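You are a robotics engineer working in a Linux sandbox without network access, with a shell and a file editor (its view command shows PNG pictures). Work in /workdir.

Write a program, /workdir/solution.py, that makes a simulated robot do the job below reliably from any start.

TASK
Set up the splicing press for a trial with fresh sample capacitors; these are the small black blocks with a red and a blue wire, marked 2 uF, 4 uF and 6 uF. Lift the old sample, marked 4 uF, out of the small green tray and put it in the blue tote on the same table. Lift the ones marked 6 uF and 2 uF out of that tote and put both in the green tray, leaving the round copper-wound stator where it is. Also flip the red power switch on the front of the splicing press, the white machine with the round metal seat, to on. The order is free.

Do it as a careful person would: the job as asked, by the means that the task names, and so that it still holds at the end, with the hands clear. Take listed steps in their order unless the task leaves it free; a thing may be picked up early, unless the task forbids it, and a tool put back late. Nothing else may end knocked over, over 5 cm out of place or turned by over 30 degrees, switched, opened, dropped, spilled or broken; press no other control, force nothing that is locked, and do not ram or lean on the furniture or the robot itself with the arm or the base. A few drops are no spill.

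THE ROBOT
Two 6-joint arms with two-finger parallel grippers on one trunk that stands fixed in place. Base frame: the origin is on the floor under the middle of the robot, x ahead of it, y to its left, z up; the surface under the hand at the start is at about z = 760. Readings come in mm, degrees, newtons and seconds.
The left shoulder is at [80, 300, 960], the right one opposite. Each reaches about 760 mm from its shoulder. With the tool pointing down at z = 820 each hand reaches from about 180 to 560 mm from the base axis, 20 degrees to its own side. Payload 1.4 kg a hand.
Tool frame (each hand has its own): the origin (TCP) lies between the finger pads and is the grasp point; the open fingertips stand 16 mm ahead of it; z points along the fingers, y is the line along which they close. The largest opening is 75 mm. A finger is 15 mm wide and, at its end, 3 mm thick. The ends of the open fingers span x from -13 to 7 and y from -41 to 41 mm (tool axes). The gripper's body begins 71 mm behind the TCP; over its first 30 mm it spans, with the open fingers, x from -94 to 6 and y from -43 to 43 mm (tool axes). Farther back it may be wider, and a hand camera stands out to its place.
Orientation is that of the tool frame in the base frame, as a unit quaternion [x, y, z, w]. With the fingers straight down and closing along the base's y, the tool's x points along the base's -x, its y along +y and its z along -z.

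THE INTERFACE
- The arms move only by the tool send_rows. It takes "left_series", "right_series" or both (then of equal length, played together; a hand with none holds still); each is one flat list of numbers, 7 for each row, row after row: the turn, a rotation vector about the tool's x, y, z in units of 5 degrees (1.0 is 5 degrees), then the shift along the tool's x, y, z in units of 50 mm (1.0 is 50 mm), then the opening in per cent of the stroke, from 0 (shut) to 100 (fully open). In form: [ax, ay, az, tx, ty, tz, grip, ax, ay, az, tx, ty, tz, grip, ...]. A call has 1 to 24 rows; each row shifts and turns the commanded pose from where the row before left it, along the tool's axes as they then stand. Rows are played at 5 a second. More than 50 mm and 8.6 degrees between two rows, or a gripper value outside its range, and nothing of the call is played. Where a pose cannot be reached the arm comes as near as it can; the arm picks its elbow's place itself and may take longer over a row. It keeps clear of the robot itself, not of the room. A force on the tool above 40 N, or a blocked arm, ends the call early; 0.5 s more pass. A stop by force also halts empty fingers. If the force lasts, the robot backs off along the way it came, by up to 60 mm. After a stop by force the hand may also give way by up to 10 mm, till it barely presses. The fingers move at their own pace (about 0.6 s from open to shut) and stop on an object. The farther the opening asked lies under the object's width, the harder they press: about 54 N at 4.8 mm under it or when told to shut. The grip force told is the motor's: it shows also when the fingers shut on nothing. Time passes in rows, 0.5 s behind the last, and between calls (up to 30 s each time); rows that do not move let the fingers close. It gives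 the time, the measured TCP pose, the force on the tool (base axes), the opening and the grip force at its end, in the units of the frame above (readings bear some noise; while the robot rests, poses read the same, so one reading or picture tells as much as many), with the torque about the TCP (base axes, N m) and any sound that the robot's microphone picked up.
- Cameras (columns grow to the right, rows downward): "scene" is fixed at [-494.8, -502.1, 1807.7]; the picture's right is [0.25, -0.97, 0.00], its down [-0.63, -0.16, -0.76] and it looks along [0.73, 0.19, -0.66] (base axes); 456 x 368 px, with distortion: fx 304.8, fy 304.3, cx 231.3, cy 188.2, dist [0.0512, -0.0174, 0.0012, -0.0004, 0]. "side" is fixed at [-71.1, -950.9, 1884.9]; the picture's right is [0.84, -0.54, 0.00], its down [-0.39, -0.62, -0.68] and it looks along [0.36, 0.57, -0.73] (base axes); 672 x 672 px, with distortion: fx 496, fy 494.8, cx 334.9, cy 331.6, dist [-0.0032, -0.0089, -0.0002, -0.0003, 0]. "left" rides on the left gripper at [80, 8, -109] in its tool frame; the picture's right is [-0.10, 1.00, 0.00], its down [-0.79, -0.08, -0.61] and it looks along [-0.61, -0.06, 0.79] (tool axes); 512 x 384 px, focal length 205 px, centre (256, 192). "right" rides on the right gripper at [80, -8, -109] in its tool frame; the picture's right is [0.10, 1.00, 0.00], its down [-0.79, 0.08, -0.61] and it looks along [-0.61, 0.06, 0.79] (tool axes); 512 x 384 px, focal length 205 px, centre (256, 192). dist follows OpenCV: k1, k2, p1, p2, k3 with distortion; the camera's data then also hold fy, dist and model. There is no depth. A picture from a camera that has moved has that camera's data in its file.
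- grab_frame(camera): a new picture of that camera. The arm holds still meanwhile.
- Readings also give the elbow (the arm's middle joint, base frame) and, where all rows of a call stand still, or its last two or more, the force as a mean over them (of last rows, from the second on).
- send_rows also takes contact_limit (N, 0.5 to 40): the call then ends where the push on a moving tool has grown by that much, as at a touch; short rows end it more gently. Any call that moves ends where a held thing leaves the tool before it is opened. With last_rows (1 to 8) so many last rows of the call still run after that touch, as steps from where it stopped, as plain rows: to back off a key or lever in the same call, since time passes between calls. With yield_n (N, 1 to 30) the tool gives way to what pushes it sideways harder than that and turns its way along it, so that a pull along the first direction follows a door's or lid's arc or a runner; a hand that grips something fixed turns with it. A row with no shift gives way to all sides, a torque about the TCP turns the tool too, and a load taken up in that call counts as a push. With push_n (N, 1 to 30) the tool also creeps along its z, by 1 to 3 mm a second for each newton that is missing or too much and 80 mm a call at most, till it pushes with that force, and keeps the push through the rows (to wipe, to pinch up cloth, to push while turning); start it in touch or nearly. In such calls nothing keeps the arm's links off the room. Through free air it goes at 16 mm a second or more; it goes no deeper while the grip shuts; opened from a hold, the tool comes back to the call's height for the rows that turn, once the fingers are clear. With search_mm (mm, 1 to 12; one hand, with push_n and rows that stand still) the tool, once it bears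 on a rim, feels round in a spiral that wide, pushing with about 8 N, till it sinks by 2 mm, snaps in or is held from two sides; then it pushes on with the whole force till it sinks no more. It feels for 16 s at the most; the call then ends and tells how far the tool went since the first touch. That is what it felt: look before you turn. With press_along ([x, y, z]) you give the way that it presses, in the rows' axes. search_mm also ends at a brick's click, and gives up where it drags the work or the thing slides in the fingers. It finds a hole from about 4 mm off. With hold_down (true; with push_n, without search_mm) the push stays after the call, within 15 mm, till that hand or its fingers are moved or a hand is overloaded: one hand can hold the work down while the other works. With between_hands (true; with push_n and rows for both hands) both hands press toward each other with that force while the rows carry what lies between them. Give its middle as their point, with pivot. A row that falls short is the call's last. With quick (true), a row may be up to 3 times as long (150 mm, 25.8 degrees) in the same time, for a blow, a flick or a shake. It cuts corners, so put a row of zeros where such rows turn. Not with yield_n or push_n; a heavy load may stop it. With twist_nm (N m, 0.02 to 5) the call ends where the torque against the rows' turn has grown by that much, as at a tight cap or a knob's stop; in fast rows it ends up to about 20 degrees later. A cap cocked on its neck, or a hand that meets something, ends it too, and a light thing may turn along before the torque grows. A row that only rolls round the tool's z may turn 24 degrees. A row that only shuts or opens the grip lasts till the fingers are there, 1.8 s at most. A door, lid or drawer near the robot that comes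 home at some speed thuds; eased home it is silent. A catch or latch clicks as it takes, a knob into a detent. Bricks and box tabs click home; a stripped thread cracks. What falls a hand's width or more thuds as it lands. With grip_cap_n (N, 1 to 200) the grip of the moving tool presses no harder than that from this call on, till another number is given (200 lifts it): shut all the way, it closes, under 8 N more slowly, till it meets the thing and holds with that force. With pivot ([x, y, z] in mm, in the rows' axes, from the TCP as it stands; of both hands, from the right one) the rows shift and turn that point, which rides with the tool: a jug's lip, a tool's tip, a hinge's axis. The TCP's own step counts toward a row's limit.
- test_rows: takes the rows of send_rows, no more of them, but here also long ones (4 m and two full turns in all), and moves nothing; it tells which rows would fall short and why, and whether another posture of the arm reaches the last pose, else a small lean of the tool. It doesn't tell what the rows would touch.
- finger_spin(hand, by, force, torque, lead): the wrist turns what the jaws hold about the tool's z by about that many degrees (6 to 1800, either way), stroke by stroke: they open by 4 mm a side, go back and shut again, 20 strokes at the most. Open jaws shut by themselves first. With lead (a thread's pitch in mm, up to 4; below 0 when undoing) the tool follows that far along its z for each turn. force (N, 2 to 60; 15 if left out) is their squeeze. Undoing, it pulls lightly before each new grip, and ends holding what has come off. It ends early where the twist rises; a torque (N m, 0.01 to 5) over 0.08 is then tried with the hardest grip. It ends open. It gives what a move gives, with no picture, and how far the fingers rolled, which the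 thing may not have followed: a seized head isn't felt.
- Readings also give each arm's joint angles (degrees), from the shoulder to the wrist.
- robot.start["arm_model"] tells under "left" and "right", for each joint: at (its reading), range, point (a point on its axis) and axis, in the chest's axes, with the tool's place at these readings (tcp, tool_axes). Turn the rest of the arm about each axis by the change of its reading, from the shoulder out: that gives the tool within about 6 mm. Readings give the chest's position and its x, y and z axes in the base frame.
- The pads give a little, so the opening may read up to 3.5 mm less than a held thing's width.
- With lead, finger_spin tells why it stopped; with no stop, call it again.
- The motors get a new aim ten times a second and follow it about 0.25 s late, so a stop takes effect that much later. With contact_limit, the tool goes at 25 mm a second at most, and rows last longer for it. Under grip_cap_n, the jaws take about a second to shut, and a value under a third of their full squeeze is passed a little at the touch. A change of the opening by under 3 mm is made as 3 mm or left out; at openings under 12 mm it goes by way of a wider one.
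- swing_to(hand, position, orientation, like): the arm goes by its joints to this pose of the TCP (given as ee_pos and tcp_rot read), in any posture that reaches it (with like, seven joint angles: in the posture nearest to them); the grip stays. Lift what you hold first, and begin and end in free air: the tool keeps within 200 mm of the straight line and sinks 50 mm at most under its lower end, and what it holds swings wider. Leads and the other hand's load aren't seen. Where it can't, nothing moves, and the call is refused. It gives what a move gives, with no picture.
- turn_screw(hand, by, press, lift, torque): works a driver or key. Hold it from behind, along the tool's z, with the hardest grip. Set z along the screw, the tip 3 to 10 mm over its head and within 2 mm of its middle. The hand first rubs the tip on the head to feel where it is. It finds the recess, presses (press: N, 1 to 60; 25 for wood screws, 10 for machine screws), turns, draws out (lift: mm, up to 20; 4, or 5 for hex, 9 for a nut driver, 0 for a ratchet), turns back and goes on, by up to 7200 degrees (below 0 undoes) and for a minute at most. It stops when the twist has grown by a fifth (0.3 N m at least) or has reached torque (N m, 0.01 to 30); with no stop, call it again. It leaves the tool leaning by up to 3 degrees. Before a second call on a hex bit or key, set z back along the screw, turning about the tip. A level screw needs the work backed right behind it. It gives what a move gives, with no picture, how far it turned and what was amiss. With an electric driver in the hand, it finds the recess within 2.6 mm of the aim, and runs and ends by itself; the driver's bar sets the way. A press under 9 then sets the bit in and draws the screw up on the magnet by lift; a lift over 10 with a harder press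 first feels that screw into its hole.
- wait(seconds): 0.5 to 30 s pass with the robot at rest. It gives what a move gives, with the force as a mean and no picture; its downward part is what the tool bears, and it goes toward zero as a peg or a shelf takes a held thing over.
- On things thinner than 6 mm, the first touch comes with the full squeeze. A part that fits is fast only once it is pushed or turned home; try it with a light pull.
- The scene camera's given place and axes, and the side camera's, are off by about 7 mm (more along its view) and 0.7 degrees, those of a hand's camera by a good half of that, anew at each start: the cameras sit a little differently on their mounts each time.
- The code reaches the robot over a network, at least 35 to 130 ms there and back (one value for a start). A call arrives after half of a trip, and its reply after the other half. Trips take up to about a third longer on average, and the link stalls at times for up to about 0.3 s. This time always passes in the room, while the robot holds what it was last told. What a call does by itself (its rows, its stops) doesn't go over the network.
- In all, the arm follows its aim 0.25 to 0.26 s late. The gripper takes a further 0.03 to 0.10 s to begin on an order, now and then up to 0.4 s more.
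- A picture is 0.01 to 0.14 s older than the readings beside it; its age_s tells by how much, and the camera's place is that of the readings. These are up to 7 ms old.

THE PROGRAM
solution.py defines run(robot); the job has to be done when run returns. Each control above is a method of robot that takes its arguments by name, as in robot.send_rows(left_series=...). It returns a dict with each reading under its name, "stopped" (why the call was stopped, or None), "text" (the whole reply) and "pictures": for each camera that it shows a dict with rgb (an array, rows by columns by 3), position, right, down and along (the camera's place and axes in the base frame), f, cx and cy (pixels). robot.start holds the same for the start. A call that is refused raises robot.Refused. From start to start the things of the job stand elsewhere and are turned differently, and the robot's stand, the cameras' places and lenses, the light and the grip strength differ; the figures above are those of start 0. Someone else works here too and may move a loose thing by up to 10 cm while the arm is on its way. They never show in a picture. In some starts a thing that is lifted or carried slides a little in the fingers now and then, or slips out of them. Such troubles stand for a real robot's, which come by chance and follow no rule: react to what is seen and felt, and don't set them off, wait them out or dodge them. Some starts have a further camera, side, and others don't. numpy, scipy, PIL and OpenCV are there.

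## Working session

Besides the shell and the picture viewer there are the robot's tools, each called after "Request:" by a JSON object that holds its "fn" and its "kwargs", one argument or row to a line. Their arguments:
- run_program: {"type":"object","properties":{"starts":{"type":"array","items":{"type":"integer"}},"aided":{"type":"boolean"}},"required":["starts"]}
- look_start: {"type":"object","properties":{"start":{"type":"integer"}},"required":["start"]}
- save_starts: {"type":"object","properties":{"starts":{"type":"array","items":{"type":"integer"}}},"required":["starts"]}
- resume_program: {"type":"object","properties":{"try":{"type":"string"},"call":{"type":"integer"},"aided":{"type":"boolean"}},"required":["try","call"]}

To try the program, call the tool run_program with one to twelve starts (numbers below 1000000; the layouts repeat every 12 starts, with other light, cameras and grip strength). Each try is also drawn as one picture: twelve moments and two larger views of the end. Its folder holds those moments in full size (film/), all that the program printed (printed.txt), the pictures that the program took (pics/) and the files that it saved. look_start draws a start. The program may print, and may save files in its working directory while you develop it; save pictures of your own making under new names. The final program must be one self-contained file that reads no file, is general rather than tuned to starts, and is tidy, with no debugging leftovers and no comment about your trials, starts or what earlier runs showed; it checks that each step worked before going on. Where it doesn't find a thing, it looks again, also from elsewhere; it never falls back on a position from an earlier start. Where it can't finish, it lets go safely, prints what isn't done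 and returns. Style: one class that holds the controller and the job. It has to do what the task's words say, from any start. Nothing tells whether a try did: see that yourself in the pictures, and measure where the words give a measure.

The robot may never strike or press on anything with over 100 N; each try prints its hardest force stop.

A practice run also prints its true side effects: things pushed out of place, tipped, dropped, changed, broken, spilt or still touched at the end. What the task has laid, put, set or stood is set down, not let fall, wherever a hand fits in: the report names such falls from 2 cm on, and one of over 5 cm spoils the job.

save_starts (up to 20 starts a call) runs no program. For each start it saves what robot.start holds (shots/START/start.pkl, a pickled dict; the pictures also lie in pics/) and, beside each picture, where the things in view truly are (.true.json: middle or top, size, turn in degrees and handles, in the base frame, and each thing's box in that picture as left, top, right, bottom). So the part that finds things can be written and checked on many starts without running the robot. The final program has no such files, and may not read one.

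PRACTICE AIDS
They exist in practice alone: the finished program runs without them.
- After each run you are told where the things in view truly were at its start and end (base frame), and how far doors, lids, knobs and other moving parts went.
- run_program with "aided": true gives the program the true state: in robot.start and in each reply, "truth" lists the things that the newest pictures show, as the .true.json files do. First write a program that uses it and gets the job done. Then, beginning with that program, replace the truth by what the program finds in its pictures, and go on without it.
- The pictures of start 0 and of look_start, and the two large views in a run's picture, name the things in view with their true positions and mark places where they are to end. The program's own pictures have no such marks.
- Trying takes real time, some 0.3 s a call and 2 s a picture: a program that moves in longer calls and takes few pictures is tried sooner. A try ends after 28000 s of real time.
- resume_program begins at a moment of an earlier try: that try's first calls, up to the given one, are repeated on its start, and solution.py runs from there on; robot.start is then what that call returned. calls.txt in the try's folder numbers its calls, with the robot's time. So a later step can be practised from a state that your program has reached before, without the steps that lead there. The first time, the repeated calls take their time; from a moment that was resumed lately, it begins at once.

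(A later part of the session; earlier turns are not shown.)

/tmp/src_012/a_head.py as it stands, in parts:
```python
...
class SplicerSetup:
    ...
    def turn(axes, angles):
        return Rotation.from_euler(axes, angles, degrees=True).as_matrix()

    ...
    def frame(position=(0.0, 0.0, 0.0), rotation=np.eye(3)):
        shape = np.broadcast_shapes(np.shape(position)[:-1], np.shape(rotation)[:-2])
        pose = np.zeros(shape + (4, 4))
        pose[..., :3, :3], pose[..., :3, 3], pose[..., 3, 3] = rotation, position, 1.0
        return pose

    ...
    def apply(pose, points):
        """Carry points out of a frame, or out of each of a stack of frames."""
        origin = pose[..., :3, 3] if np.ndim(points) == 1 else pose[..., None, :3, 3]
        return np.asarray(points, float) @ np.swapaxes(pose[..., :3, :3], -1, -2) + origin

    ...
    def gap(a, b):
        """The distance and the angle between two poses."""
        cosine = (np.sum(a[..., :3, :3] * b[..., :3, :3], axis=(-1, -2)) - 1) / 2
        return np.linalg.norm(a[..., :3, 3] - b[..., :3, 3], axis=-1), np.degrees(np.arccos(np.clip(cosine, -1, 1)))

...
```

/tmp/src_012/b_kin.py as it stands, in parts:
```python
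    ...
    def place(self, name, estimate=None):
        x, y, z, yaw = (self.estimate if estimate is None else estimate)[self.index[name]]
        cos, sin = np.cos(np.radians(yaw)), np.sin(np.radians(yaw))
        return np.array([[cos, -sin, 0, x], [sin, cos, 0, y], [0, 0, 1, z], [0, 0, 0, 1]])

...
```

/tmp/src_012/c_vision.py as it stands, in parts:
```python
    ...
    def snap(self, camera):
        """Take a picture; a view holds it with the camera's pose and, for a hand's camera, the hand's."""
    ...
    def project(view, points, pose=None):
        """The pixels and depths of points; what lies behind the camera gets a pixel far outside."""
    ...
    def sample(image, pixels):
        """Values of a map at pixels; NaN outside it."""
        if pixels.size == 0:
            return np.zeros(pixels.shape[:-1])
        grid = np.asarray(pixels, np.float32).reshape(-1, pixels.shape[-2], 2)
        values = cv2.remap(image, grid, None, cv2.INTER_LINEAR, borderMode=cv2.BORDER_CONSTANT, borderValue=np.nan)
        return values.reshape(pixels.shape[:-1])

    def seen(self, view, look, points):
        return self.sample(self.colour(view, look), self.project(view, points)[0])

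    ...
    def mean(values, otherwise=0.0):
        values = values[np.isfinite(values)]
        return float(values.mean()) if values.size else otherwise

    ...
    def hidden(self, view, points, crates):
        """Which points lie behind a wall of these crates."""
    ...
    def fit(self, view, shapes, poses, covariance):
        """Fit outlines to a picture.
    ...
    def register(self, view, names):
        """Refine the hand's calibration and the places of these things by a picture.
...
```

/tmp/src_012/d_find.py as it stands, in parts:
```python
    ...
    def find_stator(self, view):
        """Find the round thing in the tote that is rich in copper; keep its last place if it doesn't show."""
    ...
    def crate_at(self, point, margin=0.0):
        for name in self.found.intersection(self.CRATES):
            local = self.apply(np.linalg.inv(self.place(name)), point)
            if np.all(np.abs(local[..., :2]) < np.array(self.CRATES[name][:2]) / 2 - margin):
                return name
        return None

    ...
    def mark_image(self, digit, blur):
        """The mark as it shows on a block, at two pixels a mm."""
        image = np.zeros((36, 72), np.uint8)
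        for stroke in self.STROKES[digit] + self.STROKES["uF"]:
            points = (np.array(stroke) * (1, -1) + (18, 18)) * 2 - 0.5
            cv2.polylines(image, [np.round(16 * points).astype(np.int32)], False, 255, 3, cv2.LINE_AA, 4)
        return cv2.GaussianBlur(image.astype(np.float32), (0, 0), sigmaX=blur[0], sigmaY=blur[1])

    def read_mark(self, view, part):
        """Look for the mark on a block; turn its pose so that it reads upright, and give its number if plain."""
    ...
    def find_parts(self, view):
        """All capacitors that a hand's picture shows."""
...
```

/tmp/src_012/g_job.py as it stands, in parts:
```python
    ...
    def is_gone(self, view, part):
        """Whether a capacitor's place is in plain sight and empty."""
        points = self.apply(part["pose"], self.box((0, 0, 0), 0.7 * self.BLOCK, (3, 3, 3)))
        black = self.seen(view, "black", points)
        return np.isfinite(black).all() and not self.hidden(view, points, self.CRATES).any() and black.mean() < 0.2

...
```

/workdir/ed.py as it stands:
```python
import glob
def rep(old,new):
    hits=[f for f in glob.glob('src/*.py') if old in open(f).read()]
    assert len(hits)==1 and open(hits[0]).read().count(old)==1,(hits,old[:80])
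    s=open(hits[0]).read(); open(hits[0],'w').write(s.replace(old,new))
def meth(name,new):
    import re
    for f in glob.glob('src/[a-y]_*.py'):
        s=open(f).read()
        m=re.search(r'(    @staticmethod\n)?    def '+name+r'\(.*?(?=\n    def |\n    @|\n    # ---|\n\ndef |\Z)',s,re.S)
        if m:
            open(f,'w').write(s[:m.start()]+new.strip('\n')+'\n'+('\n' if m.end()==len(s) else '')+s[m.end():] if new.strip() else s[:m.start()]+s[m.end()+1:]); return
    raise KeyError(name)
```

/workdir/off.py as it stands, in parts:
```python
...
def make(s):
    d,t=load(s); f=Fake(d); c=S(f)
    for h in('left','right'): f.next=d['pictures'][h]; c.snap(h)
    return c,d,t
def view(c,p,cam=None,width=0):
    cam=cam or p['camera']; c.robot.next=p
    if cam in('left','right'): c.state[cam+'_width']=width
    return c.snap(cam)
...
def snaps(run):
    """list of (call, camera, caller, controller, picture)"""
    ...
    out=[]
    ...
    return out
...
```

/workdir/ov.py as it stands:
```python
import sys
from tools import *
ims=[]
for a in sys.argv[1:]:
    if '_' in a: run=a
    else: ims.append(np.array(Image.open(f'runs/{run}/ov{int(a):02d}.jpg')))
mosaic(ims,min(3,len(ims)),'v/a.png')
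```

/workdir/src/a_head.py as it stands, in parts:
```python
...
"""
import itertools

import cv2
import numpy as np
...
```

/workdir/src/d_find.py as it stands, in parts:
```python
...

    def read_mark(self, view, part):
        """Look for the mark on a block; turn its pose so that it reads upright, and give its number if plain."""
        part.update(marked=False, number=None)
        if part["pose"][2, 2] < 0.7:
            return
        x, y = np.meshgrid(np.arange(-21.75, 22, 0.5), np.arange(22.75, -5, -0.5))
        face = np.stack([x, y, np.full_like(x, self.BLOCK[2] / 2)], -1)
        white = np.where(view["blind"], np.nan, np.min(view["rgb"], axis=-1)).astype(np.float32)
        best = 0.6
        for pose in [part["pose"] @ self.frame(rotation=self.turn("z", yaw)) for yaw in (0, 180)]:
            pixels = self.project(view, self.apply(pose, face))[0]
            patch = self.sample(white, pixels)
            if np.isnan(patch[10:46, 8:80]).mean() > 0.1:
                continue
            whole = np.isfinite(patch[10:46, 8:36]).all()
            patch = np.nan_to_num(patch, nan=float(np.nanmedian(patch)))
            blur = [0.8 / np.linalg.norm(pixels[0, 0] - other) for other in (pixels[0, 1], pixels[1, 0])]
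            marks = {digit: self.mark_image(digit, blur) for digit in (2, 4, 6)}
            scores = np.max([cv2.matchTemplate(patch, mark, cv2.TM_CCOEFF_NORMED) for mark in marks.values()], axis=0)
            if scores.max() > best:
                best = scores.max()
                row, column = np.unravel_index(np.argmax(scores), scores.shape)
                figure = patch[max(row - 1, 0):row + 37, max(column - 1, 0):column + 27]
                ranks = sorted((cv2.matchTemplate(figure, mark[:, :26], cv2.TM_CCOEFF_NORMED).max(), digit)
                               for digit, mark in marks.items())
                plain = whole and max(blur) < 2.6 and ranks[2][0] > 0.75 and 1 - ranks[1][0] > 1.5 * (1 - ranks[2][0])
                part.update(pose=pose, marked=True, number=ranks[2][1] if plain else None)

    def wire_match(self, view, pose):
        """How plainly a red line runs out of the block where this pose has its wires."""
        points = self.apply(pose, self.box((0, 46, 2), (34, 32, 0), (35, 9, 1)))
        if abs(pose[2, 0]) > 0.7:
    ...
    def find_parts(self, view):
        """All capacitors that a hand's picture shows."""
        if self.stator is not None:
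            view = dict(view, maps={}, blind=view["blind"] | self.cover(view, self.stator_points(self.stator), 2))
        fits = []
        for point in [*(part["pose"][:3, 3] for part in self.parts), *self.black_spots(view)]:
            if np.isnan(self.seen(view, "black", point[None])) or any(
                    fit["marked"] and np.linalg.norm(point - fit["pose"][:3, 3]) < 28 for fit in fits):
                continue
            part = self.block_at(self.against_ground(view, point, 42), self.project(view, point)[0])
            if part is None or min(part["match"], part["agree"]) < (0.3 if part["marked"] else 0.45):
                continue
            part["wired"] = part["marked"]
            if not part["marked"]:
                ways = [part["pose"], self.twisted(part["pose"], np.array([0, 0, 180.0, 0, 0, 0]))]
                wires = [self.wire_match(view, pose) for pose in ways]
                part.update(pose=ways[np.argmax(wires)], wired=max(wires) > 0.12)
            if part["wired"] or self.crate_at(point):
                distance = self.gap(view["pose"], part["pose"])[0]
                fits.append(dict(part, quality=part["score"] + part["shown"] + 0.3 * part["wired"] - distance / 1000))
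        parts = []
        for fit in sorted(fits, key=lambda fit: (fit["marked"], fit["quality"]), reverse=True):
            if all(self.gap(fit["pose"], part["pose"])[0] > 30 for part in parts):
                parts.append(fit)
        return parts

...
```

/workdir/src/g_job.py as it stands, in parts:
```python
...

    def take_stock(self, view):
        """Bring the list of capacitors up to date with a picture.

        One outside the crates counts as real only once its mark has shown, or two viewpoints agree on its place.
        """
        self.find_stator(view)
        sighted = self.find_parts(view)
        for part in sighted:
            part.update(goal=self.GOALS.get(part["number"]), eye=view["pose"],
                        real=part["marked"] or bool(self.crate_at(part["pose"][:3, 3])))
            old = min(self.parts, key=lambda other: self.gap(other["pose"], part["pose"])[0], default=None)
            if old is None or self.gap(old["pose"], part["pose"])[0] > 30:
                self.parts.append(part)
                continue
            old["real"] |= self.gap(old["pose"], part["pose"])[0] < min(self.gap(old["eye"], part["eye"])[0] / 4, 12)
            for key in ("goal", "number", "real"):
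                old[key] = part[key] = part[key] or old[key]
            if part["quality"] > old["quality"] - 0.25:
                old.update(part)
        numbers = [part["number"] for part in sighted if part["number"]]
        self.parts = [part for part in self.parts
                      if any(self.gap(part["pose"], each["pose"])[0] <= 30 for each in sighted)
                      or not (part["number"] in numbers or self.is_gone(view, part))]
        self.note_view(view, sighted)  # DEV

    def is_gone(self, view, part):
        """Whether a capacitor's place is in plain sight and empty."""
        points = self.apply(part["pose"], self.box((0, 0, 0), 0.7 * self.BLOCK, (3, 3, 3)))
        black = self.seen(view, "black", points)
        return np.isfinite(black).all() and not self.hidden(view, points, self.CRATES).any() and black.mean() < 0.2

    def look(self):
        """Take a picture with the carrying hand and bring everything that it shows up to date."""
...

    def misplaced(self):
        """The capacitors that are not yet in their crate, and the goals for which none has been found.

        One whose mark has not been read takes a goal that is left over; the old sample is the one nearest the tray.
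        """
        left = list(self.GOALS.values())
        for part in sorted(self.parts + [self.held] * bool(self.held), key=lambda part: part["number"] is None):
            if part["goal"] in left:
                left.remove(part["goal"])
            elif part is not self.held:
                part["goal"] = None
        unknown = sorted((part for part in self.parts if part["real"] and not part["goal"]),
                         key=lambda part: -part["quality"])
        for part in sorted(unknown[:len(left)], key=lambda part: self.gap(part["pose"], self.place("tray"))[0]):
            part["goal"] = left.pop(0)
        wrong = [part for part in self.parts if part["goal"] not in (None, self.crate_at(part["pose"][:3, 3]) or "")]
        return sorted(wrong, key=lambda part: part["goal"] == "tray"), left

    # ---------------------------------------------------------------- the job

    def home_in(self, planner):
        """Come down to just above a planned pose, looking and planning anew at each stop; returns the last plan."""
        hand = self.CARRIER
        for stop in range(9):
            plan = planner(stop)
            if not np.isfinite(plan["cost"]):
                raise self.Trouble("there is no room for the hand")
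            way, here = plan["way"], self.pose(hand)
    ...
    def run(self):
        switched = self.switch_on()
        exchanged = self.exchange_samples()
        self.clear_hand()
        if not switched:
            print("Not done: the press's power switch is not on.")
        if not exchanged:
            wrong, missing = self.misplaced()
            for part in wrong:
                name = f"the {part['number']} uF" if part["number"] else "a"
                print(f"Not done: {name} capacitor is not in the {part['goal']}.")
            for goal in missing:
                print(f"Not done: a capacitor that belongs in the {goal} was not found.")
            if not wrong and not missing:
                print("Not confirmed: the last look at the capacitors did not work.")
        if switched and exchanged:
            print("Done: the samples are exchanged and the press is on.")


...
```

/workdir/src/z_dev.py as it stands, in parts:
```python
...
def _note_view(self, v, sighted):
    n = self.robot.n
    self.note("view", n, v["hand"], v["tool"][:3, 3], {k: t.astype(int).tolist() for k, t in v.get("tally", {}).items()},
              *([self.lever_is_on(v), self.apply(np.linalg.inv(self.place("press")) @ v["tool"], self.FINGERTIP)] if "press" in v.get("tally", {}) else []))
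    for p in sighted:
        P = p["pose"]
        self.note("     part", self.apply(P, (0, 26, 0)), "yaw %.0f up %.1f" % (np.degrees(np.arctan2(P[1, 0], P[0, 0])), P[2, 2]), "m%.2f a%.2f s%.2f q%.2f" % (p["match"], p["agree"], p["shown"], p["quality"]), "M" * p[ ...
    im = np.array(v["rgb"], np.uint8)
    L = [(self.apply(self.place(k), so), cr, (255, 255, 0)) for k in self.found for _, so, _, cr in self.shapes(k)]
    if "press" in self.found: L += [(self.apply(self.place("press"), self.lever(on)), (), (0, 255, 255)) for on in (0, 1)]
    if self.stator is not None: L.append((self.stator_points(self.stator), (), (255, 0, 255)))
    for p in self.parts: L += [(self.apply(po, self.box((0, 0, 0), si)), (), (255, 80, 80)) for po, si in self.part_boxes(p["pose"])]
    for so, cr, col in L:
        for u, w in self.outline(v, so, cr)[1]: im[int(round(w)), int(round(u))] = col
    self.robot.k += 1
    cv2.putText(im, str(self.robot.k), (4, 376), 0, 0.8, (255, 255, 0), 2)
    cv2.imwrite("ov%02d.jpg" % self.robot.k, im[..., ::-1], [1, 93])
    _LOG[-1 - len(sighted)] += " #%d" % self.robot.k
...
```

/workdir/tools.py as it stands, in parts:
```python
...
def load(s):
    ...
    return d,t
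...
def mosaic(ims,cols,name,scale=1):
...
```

```bash
cd /workdir && grep -v "settle\|lower\|travel" runs/012_start206/log.txt | awk '$1>165 && $1<214' | cut -c1-125 | grep -v search | awk '/part/ && !/ 4[0-9][0-9]\.[0-9 ] *-6/ {next} {print}' | head -50; python ov.py 012_start206 25 26 27 012_start203 33 34 37
```

```text
165.4 view 116 right [ 320.4 -679.5 831.9] {'tote': [12, 12], 'tray': [0, 0]} #27
165.4 slide inf 122.5 [-12.5 21.7  0. ] [ 0. -48. -36. -9. -14.]
175.5 view 124 right [ 263.7 -458.1 1058.2] {'tote': [49, 50], 'tray': [25, 26]} #28
175.5      part [ 428.3 -665.7 776.9] yaw 140 up 1.0 m0.84 a0.97 s0.73 q2.03 MW None None
175.5 view 124 right [ 170.5 -530.7 1056.6] {'tote': [43, 45], 'tray': [13, 15]} #29
175.5      part [ 426.5 -665.8 776.7] yaw 144 up 1.0 m0.84 a0.98 s1.00 q2.29 MW None None
175.5 view 124 right [ 314.5 -354.5 1060.9] {'tote': [19, 20], 'tray': [17, 17]} #30
175.5      part [ 424. -662.6 776.7] yaw 137 up 1.0 m0.80 a0.92 s1.00 q2.22 MW None None
175.5 slide inf 120.8 [-15.5 58.  0. ] [ 0. -48. -36. -9. -14.]
182.4 view 131 right [ 265.8 -455.7 1057.7] {'tote': [49, 49], 'tray': [25, 26]} #31
182.4      part [ 428.1 -667.2 776.9] yaw 146 up 1.0 m0.85 a1.00 s0.81 q2.14 MW None None
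182.4 view 131 right [ 314.4 -353.4 1060.8] {'tote': [20, 20], 'tray': [17, 17]} #32
182.4      part [ 424.2 -666.1 776.7] yaw 141 up 1.0 m0.81 a0.94 s1.00 q2.24 MW None None
182.4 view 131 right [ 170.4 -529.9 1058.8] {'tote': [43, 45], 'tray': [14, 15]} #33
182.4      part [ 425.1 -667.4 776.8] yaw 144 up 1.0 m0.83 a0.98 s1.00 q2.29 MW None None
182.4 slide inf 120.7 [-15.5 58.  0. ] [ 0. -48. -36. -9. -14.]
189.1 view 138 right [ 266.9 -456.5 1061.2] {'tote': [49, 49], 'tray': [25, 26]} #34
189.1      part [ 425.3 -665.8 776.9] yaw 139 up 1.0 m0.83 a0.98 s0.85 q2.15 MW None None
189.1 view 138 right [ 170.6 -530.3 1059.6] {'tote': [43, 45], 'tray': [14, 15]} #35
189.1      part [ 426. -666.7 776.7] yaw 144 up 1.0 m0.83 a0.98 s1.00 q2.28 MW None None
189.1 view 138 right [ 317.8 -354.9 1061.4] {'tote': [21, 21], 'tray': [18, 18]} #36
189.1      part [ 423.4 -664.6 776.7] yaw 138 up 1.0 m0.81 a0.92 s1.00 q2.23 MW None None
189.1 slide inf 121.2 [-15.5 58.  0. ] [ 0. -48. -36. -9. -14.]
195.5 view 145 right [ 269.7 -457.7 1059.5] {'tote': [49, 49], 'tray': [25, 26]} #37
195.5      part [ 424.7 -667.8 776.8] yaw 143 up 1.0 m0.84 a0.98 s0.92 q2.23 MW None None
195.5 view 145 right [ 316.4 -353.8 1060. ] {'tote': [19, 20], 'tray': [17, 17]} #38
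195.5      part [ 422.3 -666.4 776.7] yaw 140 up 1.0 m0.81 a0.94 s1.00 q2.24 MW None None
195.5 view 145 right [ 171.7 -530.7 1056.7] {'tote': [43, 45], 'tray': [14, 15]} #39
195.5      part [ 423.7 -668.  776.8] yaw 144 up 1.0 m0.83 a0.98 s1.00 q2.29 MW None None
195.5 slide inf 123.8 [-60.  0.  0.] [ 0. -48. -36. -9. -14.]
202.3 view 152 right [ 265.2 -459.2 1060.5] {'tote': [49, 49], 'tray': [26, 26]} #40
202.3      part [ 424.9 -666.3 776.9] yaw 140 up 1.0 m0.82 a0.97 s0.83 q2.12 MW None None
202.3 view 152 right [ 171.2 -531.8 1057.2] {'tote': [42, 45], 'tray': [13, 15]} #41
202.3      part [ 425. -666.8 776.7] yaw 144 up 1.0 m0.83 a0.98 s1.00 q2.29 MW None None
202.3 view 152 right [ 318. -354.7 1059.6] {'tote': [20, 20], 'tray': [17, 18]} #42
202.3      part [ 422.7 -664.8 776.8] yaw 138 up 1.0 m0.80 a0.90 s1.00 q2.22 MW None None
202.3 grasp 10.7 0.0 [ 0. -20. -7.  0. -9. 30.] [-3.6 3.7]
208.0 view 154 right [ 424. -650.4 931.8] {'tote': [37, 47], 'tray': [10, 10]} #43
208.0      part [ 420.4 -668.3 776.4] yaw 142 up 1.0 m0.76 a0.90 s1.00 q2.44 MW 2 tray
208.0 grasp 9.5 1.0 [ 0. -20. -7.  0.  0. 30.] [-4.9 5. ]
212.5 view 158 right [ 433.3 -649.  828.4] {'tote': [24, 27], 'tray': [0, 0]} #44
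212.5      part [ 425.9 -666.  775.6] yaw 144 up 1.0 m0.73 a0.96 s1.00 q2.53 MW 2 tray
212.5 grasp 8.8 1.0 [ 0. -20. -7.  0.  0. 30.] [-6.9 6.9]
```

View /workdir/v/a.png

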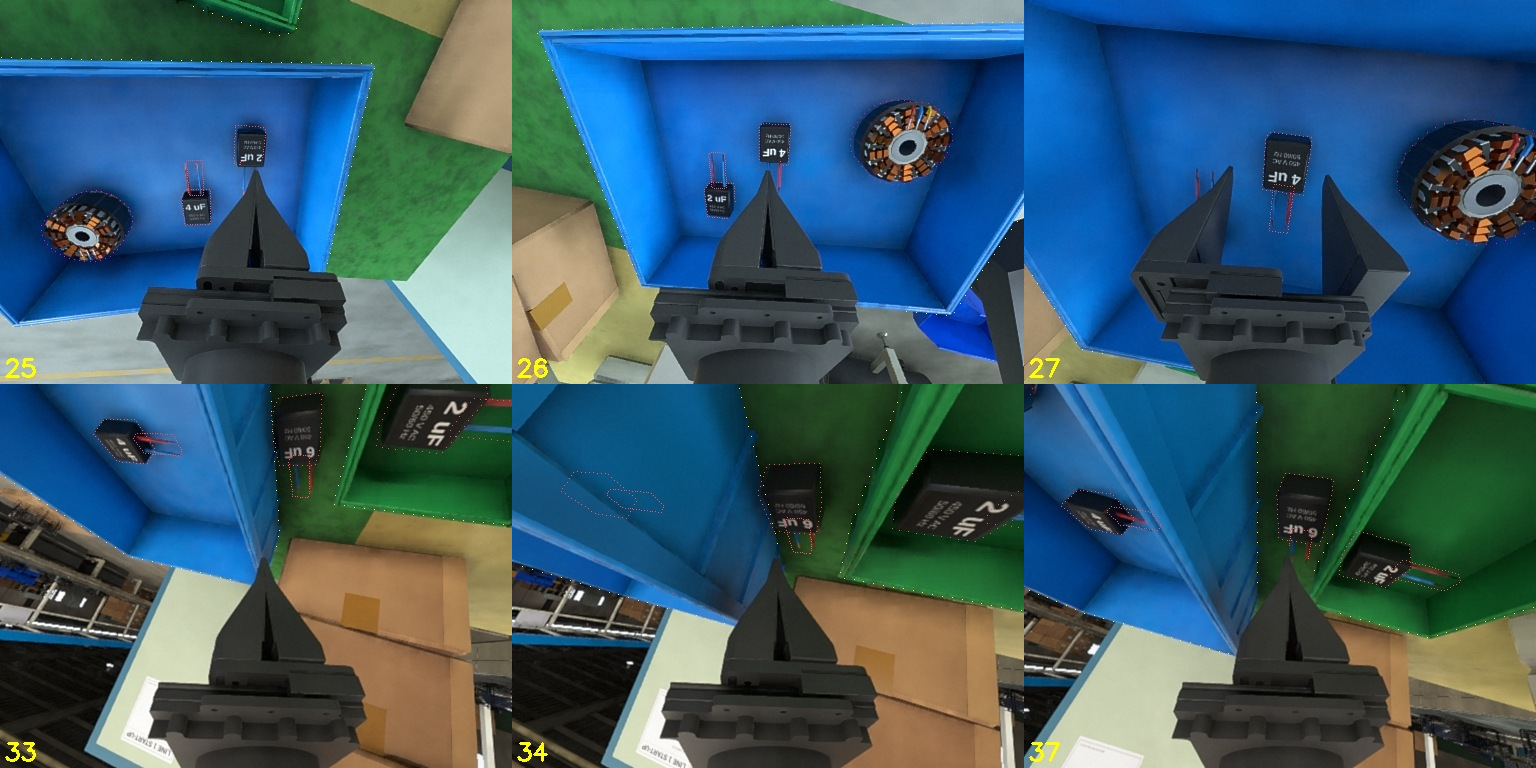

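```bash
cd /workdir && cat > t18.py <<'EOF'
from off import *
for n,cam,who,c in snaps('012_start206'):
    if who=='look' and 60<n<120: print(n,[(p['pose'][:2,3].round().tolist(),p['number'],p['goal'],round(p['quality'],1)) for p in c.parts])
EOF
python t18.py; grep -v "settle\|lower\|travel\|search" runs/012_start206/log.txt | awk '$1>85 && $1<120' | cut -c1-125
cat > t19.py <<'EOF'
# collect marked fits with their views, for work on the digit reader
from off import *
import sys
out=[]
for run in sys.argv[2:]:
    for n,cam,who,c in snaps(run):
        if cam!='right' or 'tote' not in c.found or n>200: continue
        v=c.snap(cam)
        if c.register(v,c.CRATES): continue
        for p in c.find_parts(v):
            if p['marked']: out.append((run,n,{k:v[k] for k in('rgb','blind','pose','f','cx','cy')},p))
pickle.dump(out,open(sys.argv[1],'wb')); print(len(out))
EOF
export OMP_NUM_THREADS=1 OPENBLAS_NUM_THREADS=1
(python t19.py /tmp/m1.pkl $(cd runs; ls -d 012_*) & python t19.py /tmp/m2.pkl $(cd runs; ls -d 011_* 008_* 009_start10[04568] 009_start110) & wait)
```

```text
63 [([301.0, -563.0], 6, 'tray', np.float64(2.1)), ([439.0, -646.0], 2, 'tray', np.float64(2.3)), ([841.0, -243.0], None, None, np.float64(1.5))]
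66 [([303.0, -569.0], 6, 'tray', np.float64(2.0)), ([439.0, -650.0], 2, 'tray', np.float64(2.2)), ([841.0, -243.0], None, None, np.float64(1.5))]
70 [([303.0, -569.0], 6, 'tray', np.float64(2.0)), ([441.0, -643.0], 2, 'tray', np.float64(2.0)), ([841.0, -243.0], None, None, np.float64(1.5))]
79 [([306.0, -563.0], 6, 'tray', np.float64(1.8)), ([440.0, -645.0], 2, 'tray', np.float64(2.1)), ([841.0, -243.0], None, None, np.float64(1.5)), ([318.0, -687.0], 4, 'tote', 0.1)]
82 [([305.0, -558.0], 6, 'tray', np.float64(1.5)), ([440.0, -642.0], 2, 'tray', np.float64(2.0)), ([841.0, -243.0], None, None, np.float64(1.5)), ([320.0, -677.0], 4, 'tote', np.float64(2.5))]
85 [([305.0, -560.0], 6, 'tray', np.float64(2.5)), ([440.0, -645.0], 2, 'tray', np.float64(2.4)), ([841.0, -243.0], None, None, np.float64(1.5)), ([320.0, -677.0], 4, 'tote', np.float64(2.5))]
93 [([439.0, -640.0], 2, 'tray', np.float64(2.3)), ([841.0, -243.0], None, None, np.float64(1.5)), ([320.0, -677.0], 4, 'tote', np.float64(2.5))]
96 [([439.0, -640.0], 2, 'tray', np.float64(2.3)), ([841.0, -243.0], None, None, np.float64(1.5)), ([320.0, -677.0], 4, 'tote', np.float64(2.5))]
106 [([439.0, -640.0], 2, 'tray', np.float64(2.3)), ([841.0, -243.0], None, None, np.float64(1.5)), ([320.0, -677.0], 4, 'tote', np.float64(2.5)), ([522.0, -396.0], 6, 'tray', 0.1)]
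109 [([439.0, -640.0], 2, 'tray', np.float64(2.3)), ([841.0, -243.0], None, None, np.float64(1.5)), ([320.0, -677.0], 4, 'tote', np.float64(2.5)), ([520.0, -396.0], 6, 'tray', np.float64(2.5))]
112 [([439.0, -640.0], 4, 'tote', np.float64(2.3)), ([841.0, -243.0], None, None, np.float64(1.5)), ([320.0, -676.0], 4, 'tray', np.float64(2.4)), ([520.0, -396.0], 6, 'tray', np.float64(2.5))]
116 [([440.0, -642.0], 4, 'tote', np.float64(2.3)), ([841.0, -243.0], None, None, np.float64(1.5)), ([322.0, -675.0], 4, 'tray', np.float64(2.3)), ([520.0, -396.0], 6, 'tray', np.float64(2.5))]
 86.8 view 60 right [ 339.7 -642.4 921.4] {'tote': [40, 42], 'tray': [0, 0]} #15
 86.8      part [ 424.5 -667.4 776.1] yaw 146 up 1.0 m0.66 a0.83 s1.00 q2.31 MW 2 tray
 86.8      part [ 285.6 -584.  776.8] yaw 143 up 1.0 m0.59 a0.52 s1.00 q2.09 MW 6 tray
 86.8 place 11.0 [-28. -0.] 270 0 [0. 0.]
 90.2 view 63 right [ 341.4 -650.8 829.8] {'tote': [22, 24], 'tray': [0, 0]} #16
 90.2      part [ 424. -671.3 775.7] yaw 145 up 1.0 m0.55 a0.57 s1.00 q2.16 MW 2 tray
 90.2      part [ 286.9 -589.9 776.7] yaw 143 up 1.0 m0.51 a0.38 s1.00 q2.02 MW 6 tray
 90.2 place 15.1 [-28.  26.7] 270 0 [0. 0.]
 93.6 view 66 right [ 324.1 -665.9 932.2] {'tote': [43, 44], 'tray': [0, 0]} #17
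 93.6      part [ 425. -663.5 776.6] yaw 143 up 1.0 m0.75 a1.00 s0.56 q2.05 MW 2 tray
 93.6      part [ 317.5 -574.7 776.9] yaw -129 up 1.0 m0.62 a0.67 s0.44 q1.13  6 tray
 93.6 place 12.1 [-28.  26.7] 270 0 [0. 0.]
 98.2 view 70 right [ 325.2 -672.1 823.5] {'tote': [24, 24], 'tray': [0, 0]} #18
 98.2      part [ 426.3 -667.  776. ] yaw 147 up 1.0 m0.71 a0.86 s0.62 q2.10 MW 2 tray
 98.2      part [ 290.2 -583.3 776.9] yaw 143 up 1.0 m0.69 a0.60 s0.44 q1.77 MW 6 tray
 98.2 place 12.0 [-28.  26.7] 270 0 [0. 0.]
108.3 view 79 right [ 323.3 -668.3 925.1] {'tote': [43, 45], 'tray': [0, 0]} #19
108.3      part [ 333.6 -654.5 776.2] yaw -32 up 1.0 m0.75 a0.96 s1.00 q2.46 MW 4 tote
108.3      part [ 425.2 -663.8 776.6] yaw 145 up 1.0 m0.74 a1.00 s0.54 q2.03 MW 2 tray
108.3      part [ 288.3 -578.3 776.7] yaw 141 up 1.0 m0.73 a0.78 s0.38 q1.54 W 6 tray
108.3 grasp 11.5 4.2 [ 0. -10.  7.  0. -9. 30.] [0. 0.]
115.7 view 82 right [ 294.7 -575.1 925.4] {'tote': [48, 54], 'tray': [12, 12]} #20
115.7      part [ 288.6 -580.2 776.5] yaw 142 up 1.0 m0.78 a0.94 s1.00 q2.48 MW 6 tray
115.7      part [ 425. -666.3 776.1] yaw 145 up 1.0 m0.76 a0.94 s1.00 q2.41 MW 2 tray
115.7      part [ 333.3 -656.7 776.6] yaw -33 up 1.0 m0.70 a0.93 s0.62 q2.04 MW 4 tote
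115.7 grasp 10.0 4.2 [ 0. -10.  7.  0. -9. 30.] [0. 0.]
119.2 view 85 right [ 296.4 -570.5 833.1] {'tote': [22, 24], 'tray': [0, 0]} #21
119.2      part [ 288.1 -576.  775.9] yaw 143 up 1.0 m0.77 a0.92 s1.00 q2.54 MW 6 tray
119.2      part [ 423.2 -660.7 775.4] yaw 142 up 1.0 m0.69 a0.76 s1.00 q2.32 MW 2 tray
119.2      part [ 331.2 -653.2 776.1] yaw -34 up 1.0 m0.70 a0.90 s0.58 q2.07 MW 4 tote
119.2 grasp 13.6 4.2 [ 0. -10.  7.  0. -9. 30.] [0. 0.]
419
457
```

```bash
cd /workdir && cat > t20.py <<'EOF'
from off import *
D=pickle.load(open('/tmp/m1.pkl','rb'))+pickle.load(open('/tmp/m2.pkl','rb'))
c,_,_=make(0)
from collections import Counter
lab=[]
for run,n,v,p in D:
    C=Counter()
    for r2,n2,v2,q in D:
        if r2==run and q['number'] and c.gap(p['pose'],q['pose'])[0]<14 and c.gap(p['pose'],q['pose'])[1]<25: C[q['number']]+=np.exp(-abs(n-n2)/30)
    lab.append(C.most_common(1)[0][0] if C else 0)
res=Counter(); ims=[]; t0=time.time()
for (run,n,v,p),l in zip(D,lab):
    q=dict(p); c.read_mark(v,q); d=c.gap(v['pose'],p['pose'])[0]
    k='none' if not q['number'] else 'nolab' if not l else 'ok' if q['number']==l else 'BAD'
    res[int(d//60*60),k]+=1
    if k=='BAD' or (k=='none' and d<270):
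        x,y=np.meshgrid(np.arange(-21.75,22,.5),np.arange(22.75,-5,-.5)); px=c.project(v,c.apply(q['pose'],np.stack([x,y,0*x+13],-1)))[0].astype(np.float32)
        a=cv2.resize(cv2.remap(v['rgb'],px,None,cv2.INTER_LINEAR),None,fx=2,fy=2); cv2.putText(a,'%s %s %d'%(q['number'],l,d),(2,108),0,.45,(255,255,0)); ims.append(a)
        if k=='BAD': print(run,n,q['number'],l,getattr(c,'dbg',''))
print(sorted(res.items()),time.time()-t0); mosaic(ims[:32],8,'v/a.png')
EOF
python t20.py
```

```text
012_start206 109 4 2 
[((120, 'none'), 9), ((120, 'ok'), 79), ((180, 'none'), 6), ((180, 'ok'), 103), ((240, 'BAD'), 1), ((240, 'none'), 14), ((240, 'ok'), 298), ((300, 'none'), 22), ((300, 'ok'), 31), ((360, 'none'), 11), ((360, 'ok'), 3), ((420, 'none'), 74), ((420, 'ok'), 4), ((480, 'none'), 136), ((480, 'ok'), 10), ((540, 'none'), 53), ((540, 'ok'), 2), ((600, 'none'), 12), ((660, 'none'), 1), ((720, 'none'), 5), ((840, 'none'), 1), ((1080, 'none'), 1)] 7.982132196426392
```

View /workdir/v/a.png

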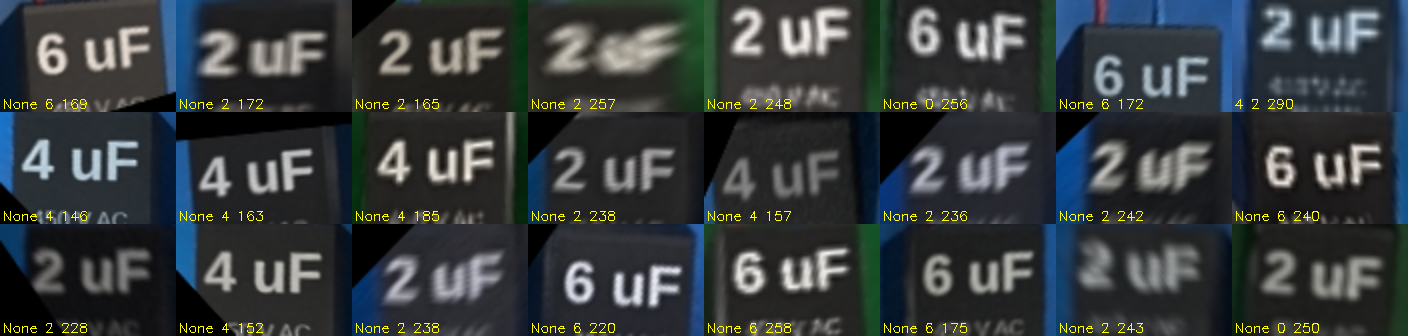

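```bash
cd /workdir && cat > e.py <<'EOF'
from ed import *
meth("read_mark",'''
    def read_mark(self, view, part):
        """Look for the mark on a block; turn and shift its pose to suit, and give its number if that is plain."""
        part.update(marked=False, number=None)
        if part["pose"][2, 2] < 0.7:
            return
        x, y = np.meshgrid(np.arange(-23.75, 24, 0.5), np.arange(26.75, -9, -0.5))
        face = np.stack([x, y, np.full_like(x, self.BLOCK[2] / 2)], -1)
        white = np.where(view["blind"], np.nan, np.min(view["rgb"], axis=-1)).astype(np.float32)
        best = 0.62
        for pose in [part["pose"] @ self.frame(rotation=self.turn("z", yaw)) for yaw in (0, 180)]:
            pixels = self.project(view, self.apply(pose, face))[0]
            patch = self.sample(white, pixels)
            unseen = np.isnan(patch)
            if unseen[18:54, 12:84].mean() > 0.1:
                continue
            patch[unseen] = np.nanmedian(patch)
            blur = [0.8 / np.linalg.norm(pixels[0, 0] - other) for other in (pixels[0, 1], pixels[1, 0])]
            marks = {digit: self.mark_image(digit, blur) for digit in self.GOALS}
            scores = np.max([cv2.matchTemplate(patch, mark, cv2.TM_CCOEFF_NORMED) for mark in marks.values()], axis=0)
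            row, column = np.unravel_index(np.argmax(scores), scores.shape)
            if scores.max() > best and 0 < row < 36 and 0 < column < 24:
                best, figure = scores.max(), np.s_[row - 1:row + 37, column - 1:column + 27]
                ranks = sorted((1 - cv2.matchTemplate(patch[figure], mark[:, :26], cv2.TM_CCOEFF_NORMED).max(), digit)
                               for digit, mark in marks.items())
                plain = unseen[figure].mean() < 0.03 and max(blur) < 2.6 and ranks[0][0] < min(0.25, ranks[1][0] / 1.5)
                offset = np.array([column - 12, 18 - row, 0]) / 2
                self.dbg = (offset, best, ranks, max(blur))  # DEV
                part.update(pose=pose @ self.frame(plain * (offset - np.clip(offset, -1, 1))), marked=True,
                            number=ranks[0][1] if plain else None)
''')
meth("take_stock",'''
    def take_stock(self, view):
        """Bring the list of capacitors up to date with a picture.

        Each reading of a mark is a vote, the weightier the nearer. A thing outside the crates counts as real only
        once its mark has shown, or two viewpoints agree on its place.
        """
        self.find_stator(view)
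        sighted = self.find_parts(view)
        for part in sighted:
            weight = (250 / self.gap(view["pose"], part["pose"])[0]) ** 2
            part.update(votes=Counter({part["number"]: weight}), eye=view["pose"],
                        real=part["marked"] or bool(self.crate_at(part["pose"][:3, 3])))
            old = min(self.parts, key=lambda other: self.gap(other["pose"], part["pose"])[0], default=None)
            if old is None or self.gap(old["pose"], part["pose"])[0] > 30:
                self.parts.append(part)
                continue
            old["real"] |= self.gap(old["pose"], part["pose"])[0] < min(self.gap(old["eye"], part["eye"])[0] / 4, 12)
            old["real"] = part["real"] = old["real"] or part["real"]
            old["votes"] = part["votes"] = old["votes"] + part["votes"]
            if part["quality"] > old["quality"] - 0.25:
                old.update(part)
        numbers = [part["number"] for part in sighted if part["number"]]
        self.parts = [part for part in self.parts
                      if any(self.gap(part["pose"], each["pose"])[0] <= 30 for each in sighted)
                      or not (self.reading(part) in numbers or self.is_gone(view, part))]
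        self.note_view(view, sighted)  # DEV

    def reading(self, part):
        """The number that the most votes give a capacitor, or None."""
        return max((number for number in self.GOALS if part["votes"][number]), key=part["votes"].get, default=None)
''')
meth("misplaced",'''
    def misplaced(self):
        """The capacitors that are not yet in their crate, and the numbers for which none has been found.

        The numbers are dealt out so that they suit the votes best; without votes, the old sample is nearest the tray.
        """
        def merit(number, part):
            if part is None:
                return 0.0
            if part is self.held:
                return 100.0 + part["votes"][number] + (self.GOALS[number] == part["goal"])
            nearness = -self.gap(part["pose"], self.place("tray"))[0] / 1e4 * (self.GOALS[number] == "tote")
            return part["votes"][number] + part["quality"] + bool(self.crate_at(part["pose"][:3, 3])) + nearness

        candidates = [part for part in self.parts if part["real"]] + [self.held, None, None]
        merits = [[merit(number, part) for part in candidates] for number in self.GOALS]
        deal = max(itertools.permutations(range(len(candidates)), len(self.GOALS)),
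                   key=lambda picks: sum(row[k] for row, k in zip(merits, picks)))
        wrong, missing = [], []
        for (number, goal), part in zip(self.GOALS.items(), (candidates[k] for k in deal)):
            if part is None:
                missing.append(number)
            elif part is not self.held:
                part.update(name=f"{number} uF", goal=goal)
                wrong += [part] * (self.crate_at(part["pose"][:3, 3]) != goal)
        return wrong, missing
''')
rep("import itertools\n","import itertools\nfrom collections import Counter\n")
rep('''name = f"the {part['number']} uF" if part["number"] else "a"
                print(f"Not done: {name} capacitor is not in the {part['goal']}.")
            for goal in missing:
                print(f"Not done: a capacitor that belongs in the {goal} was not found.")''',
'''print(f"Not done: the {part['name']} capacitor is not in the {part['goal']}.")
            for number in missing:
                print(f"Not done: the {number} uF capacitor was not found.")''')
rep("""            if np.isnan(self.seen(view, "black", point[None])) or any(
                    fit["marked"] and np.linalg.norm(point - fit["pose"][:3, 3]) < 28 for fit in fits):
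""","""            if (np.isnan(self.seen(view, "black", point[None])) or self.hidden(view, point[None], ["press"])
                    or any(fit["marked"] and np.linalg.norm(point - fit["pose"][:3, 3]) < 28 for fit in fits)):
""")
rep('p["number"], p["goal"])','p["number"], p["real"])')
EOF
python e.py; sed -i "s/^    res\[int/    O.append(c.dbg[0]) if q['number'] else 0; res['unmarked',0] += 0\n    res[int/; s/^res=Counter();/O=[];res=Counter();/; s/res\['unmarked',0\] += 0/res[0,'unm']+=not q['marked']/" t20.py; echo "O=np.array(O); print(np.percentile(O,[1,10,50,90,99],axis=0).T)" >> t20.py; python t20.py
```

```text
[((0, 'unm'), 10), ((120, 'none'), 9), ((120, 'ok'), 79), ((180, 'none'), 5), ((180, 'ok'), 104), ((240, 'nolab'), 1), ((240, 'none'), 10), ((240, 'ok'), 302), ((300, 'none'), 19), ((300, 'ok'), 34), ((360, 'none'), 12), ((360, 'ok'), 2), ((420, 'none'), 74), ((420, 'ok'), 4), ((480, 'none'), 135), ((480, 'ok'), 11), ((540, 'none'), 54), ((540, 'ok'), 1), ((600, 'none'), 12), ((660, 'none'), 1), ((720, 'none'), 5), ((840, 'none'), 1), ((1080, 'none'), 1)] 8.217387199401855
[[-2.5 -1.5 -0.5  1.   2. ]
 [-3.5  0.   1.5  2.5  4.3]
 [ 0.   0.   0.   0.   0. ]]
```

```bash
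cd /workdir && grep view runs/012_start204/log.txt | tail -7 | cut -c1-100; grep view runs/012_start205/log.txt | tail -5 | head -2| cut -c1-100; tail -32 runs/012_start204/log.txt | grep "lower\|settle"; python ov.py 012_start204 24 25 26 012_start205 24 25 26
```

```text
138.4 view 100 right [ 201.8 -717.8 830.2] {'tote': [21, 21], 'tray': [0, 0]} #23
154.0 view 109 right [ 443.5 -353.  919.8] {'tote': [16, 16], 'tray': [31, 36]} #24
157.3 view 112 right [ 441.9 -352.1 833.5] {'tote': [9, 9], 'tray': [42, 49]} #25
167.1 view 121 right [ 438.5 -349.9 915.7] {'tote': [13, 13], 'tray': [33, 40]} #26
173.0 view 128 right [ 264.2 -458.9 1059.6] {'tote': [39, 39], 'tray': [23, 24]} #27
173.0 view 128 right [ 314.4 -353.5 1057.9] {'tote': [31, 31], 'tray': [17, 19]} #28
173.0 view 128 right [ 170.9 -531.7 1060. ] {'tote': [51, 55], 'tray': [10, 10]} #29
158.0 view 111 right [ 543.7 -450.8 827.9] {'tote': [8, 13], 'tray': [38, 43]} #25
167.8 view 120 right [ 526.8 -443.7 916.7] {'tote': [17, 20], 'tray': [28, 40]} #26
157.3   settle [-0.5 1.8 -3.5] 0.5 [-0.5 -0.6 1.4]
158.3   settle [-0.9 1.6 -3.4] 0.3 [-0.2 0.3 1.8]
159.8   settle [-0.6 0.9 -2. ] 0.2 [ 1.8 -0.3 3.1]
159.8   lower 13.0 2.0 [ 1.8 -0.3 3.1]
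160.6   lower 9.1 5.1 [-4.4 -0.3 3.7]
161.3   lower 8.3 11.4 [-2.2 0.1 7.1]
162.1   lower 7.3 17.5 [-1.7 -0.5 8.5]
```

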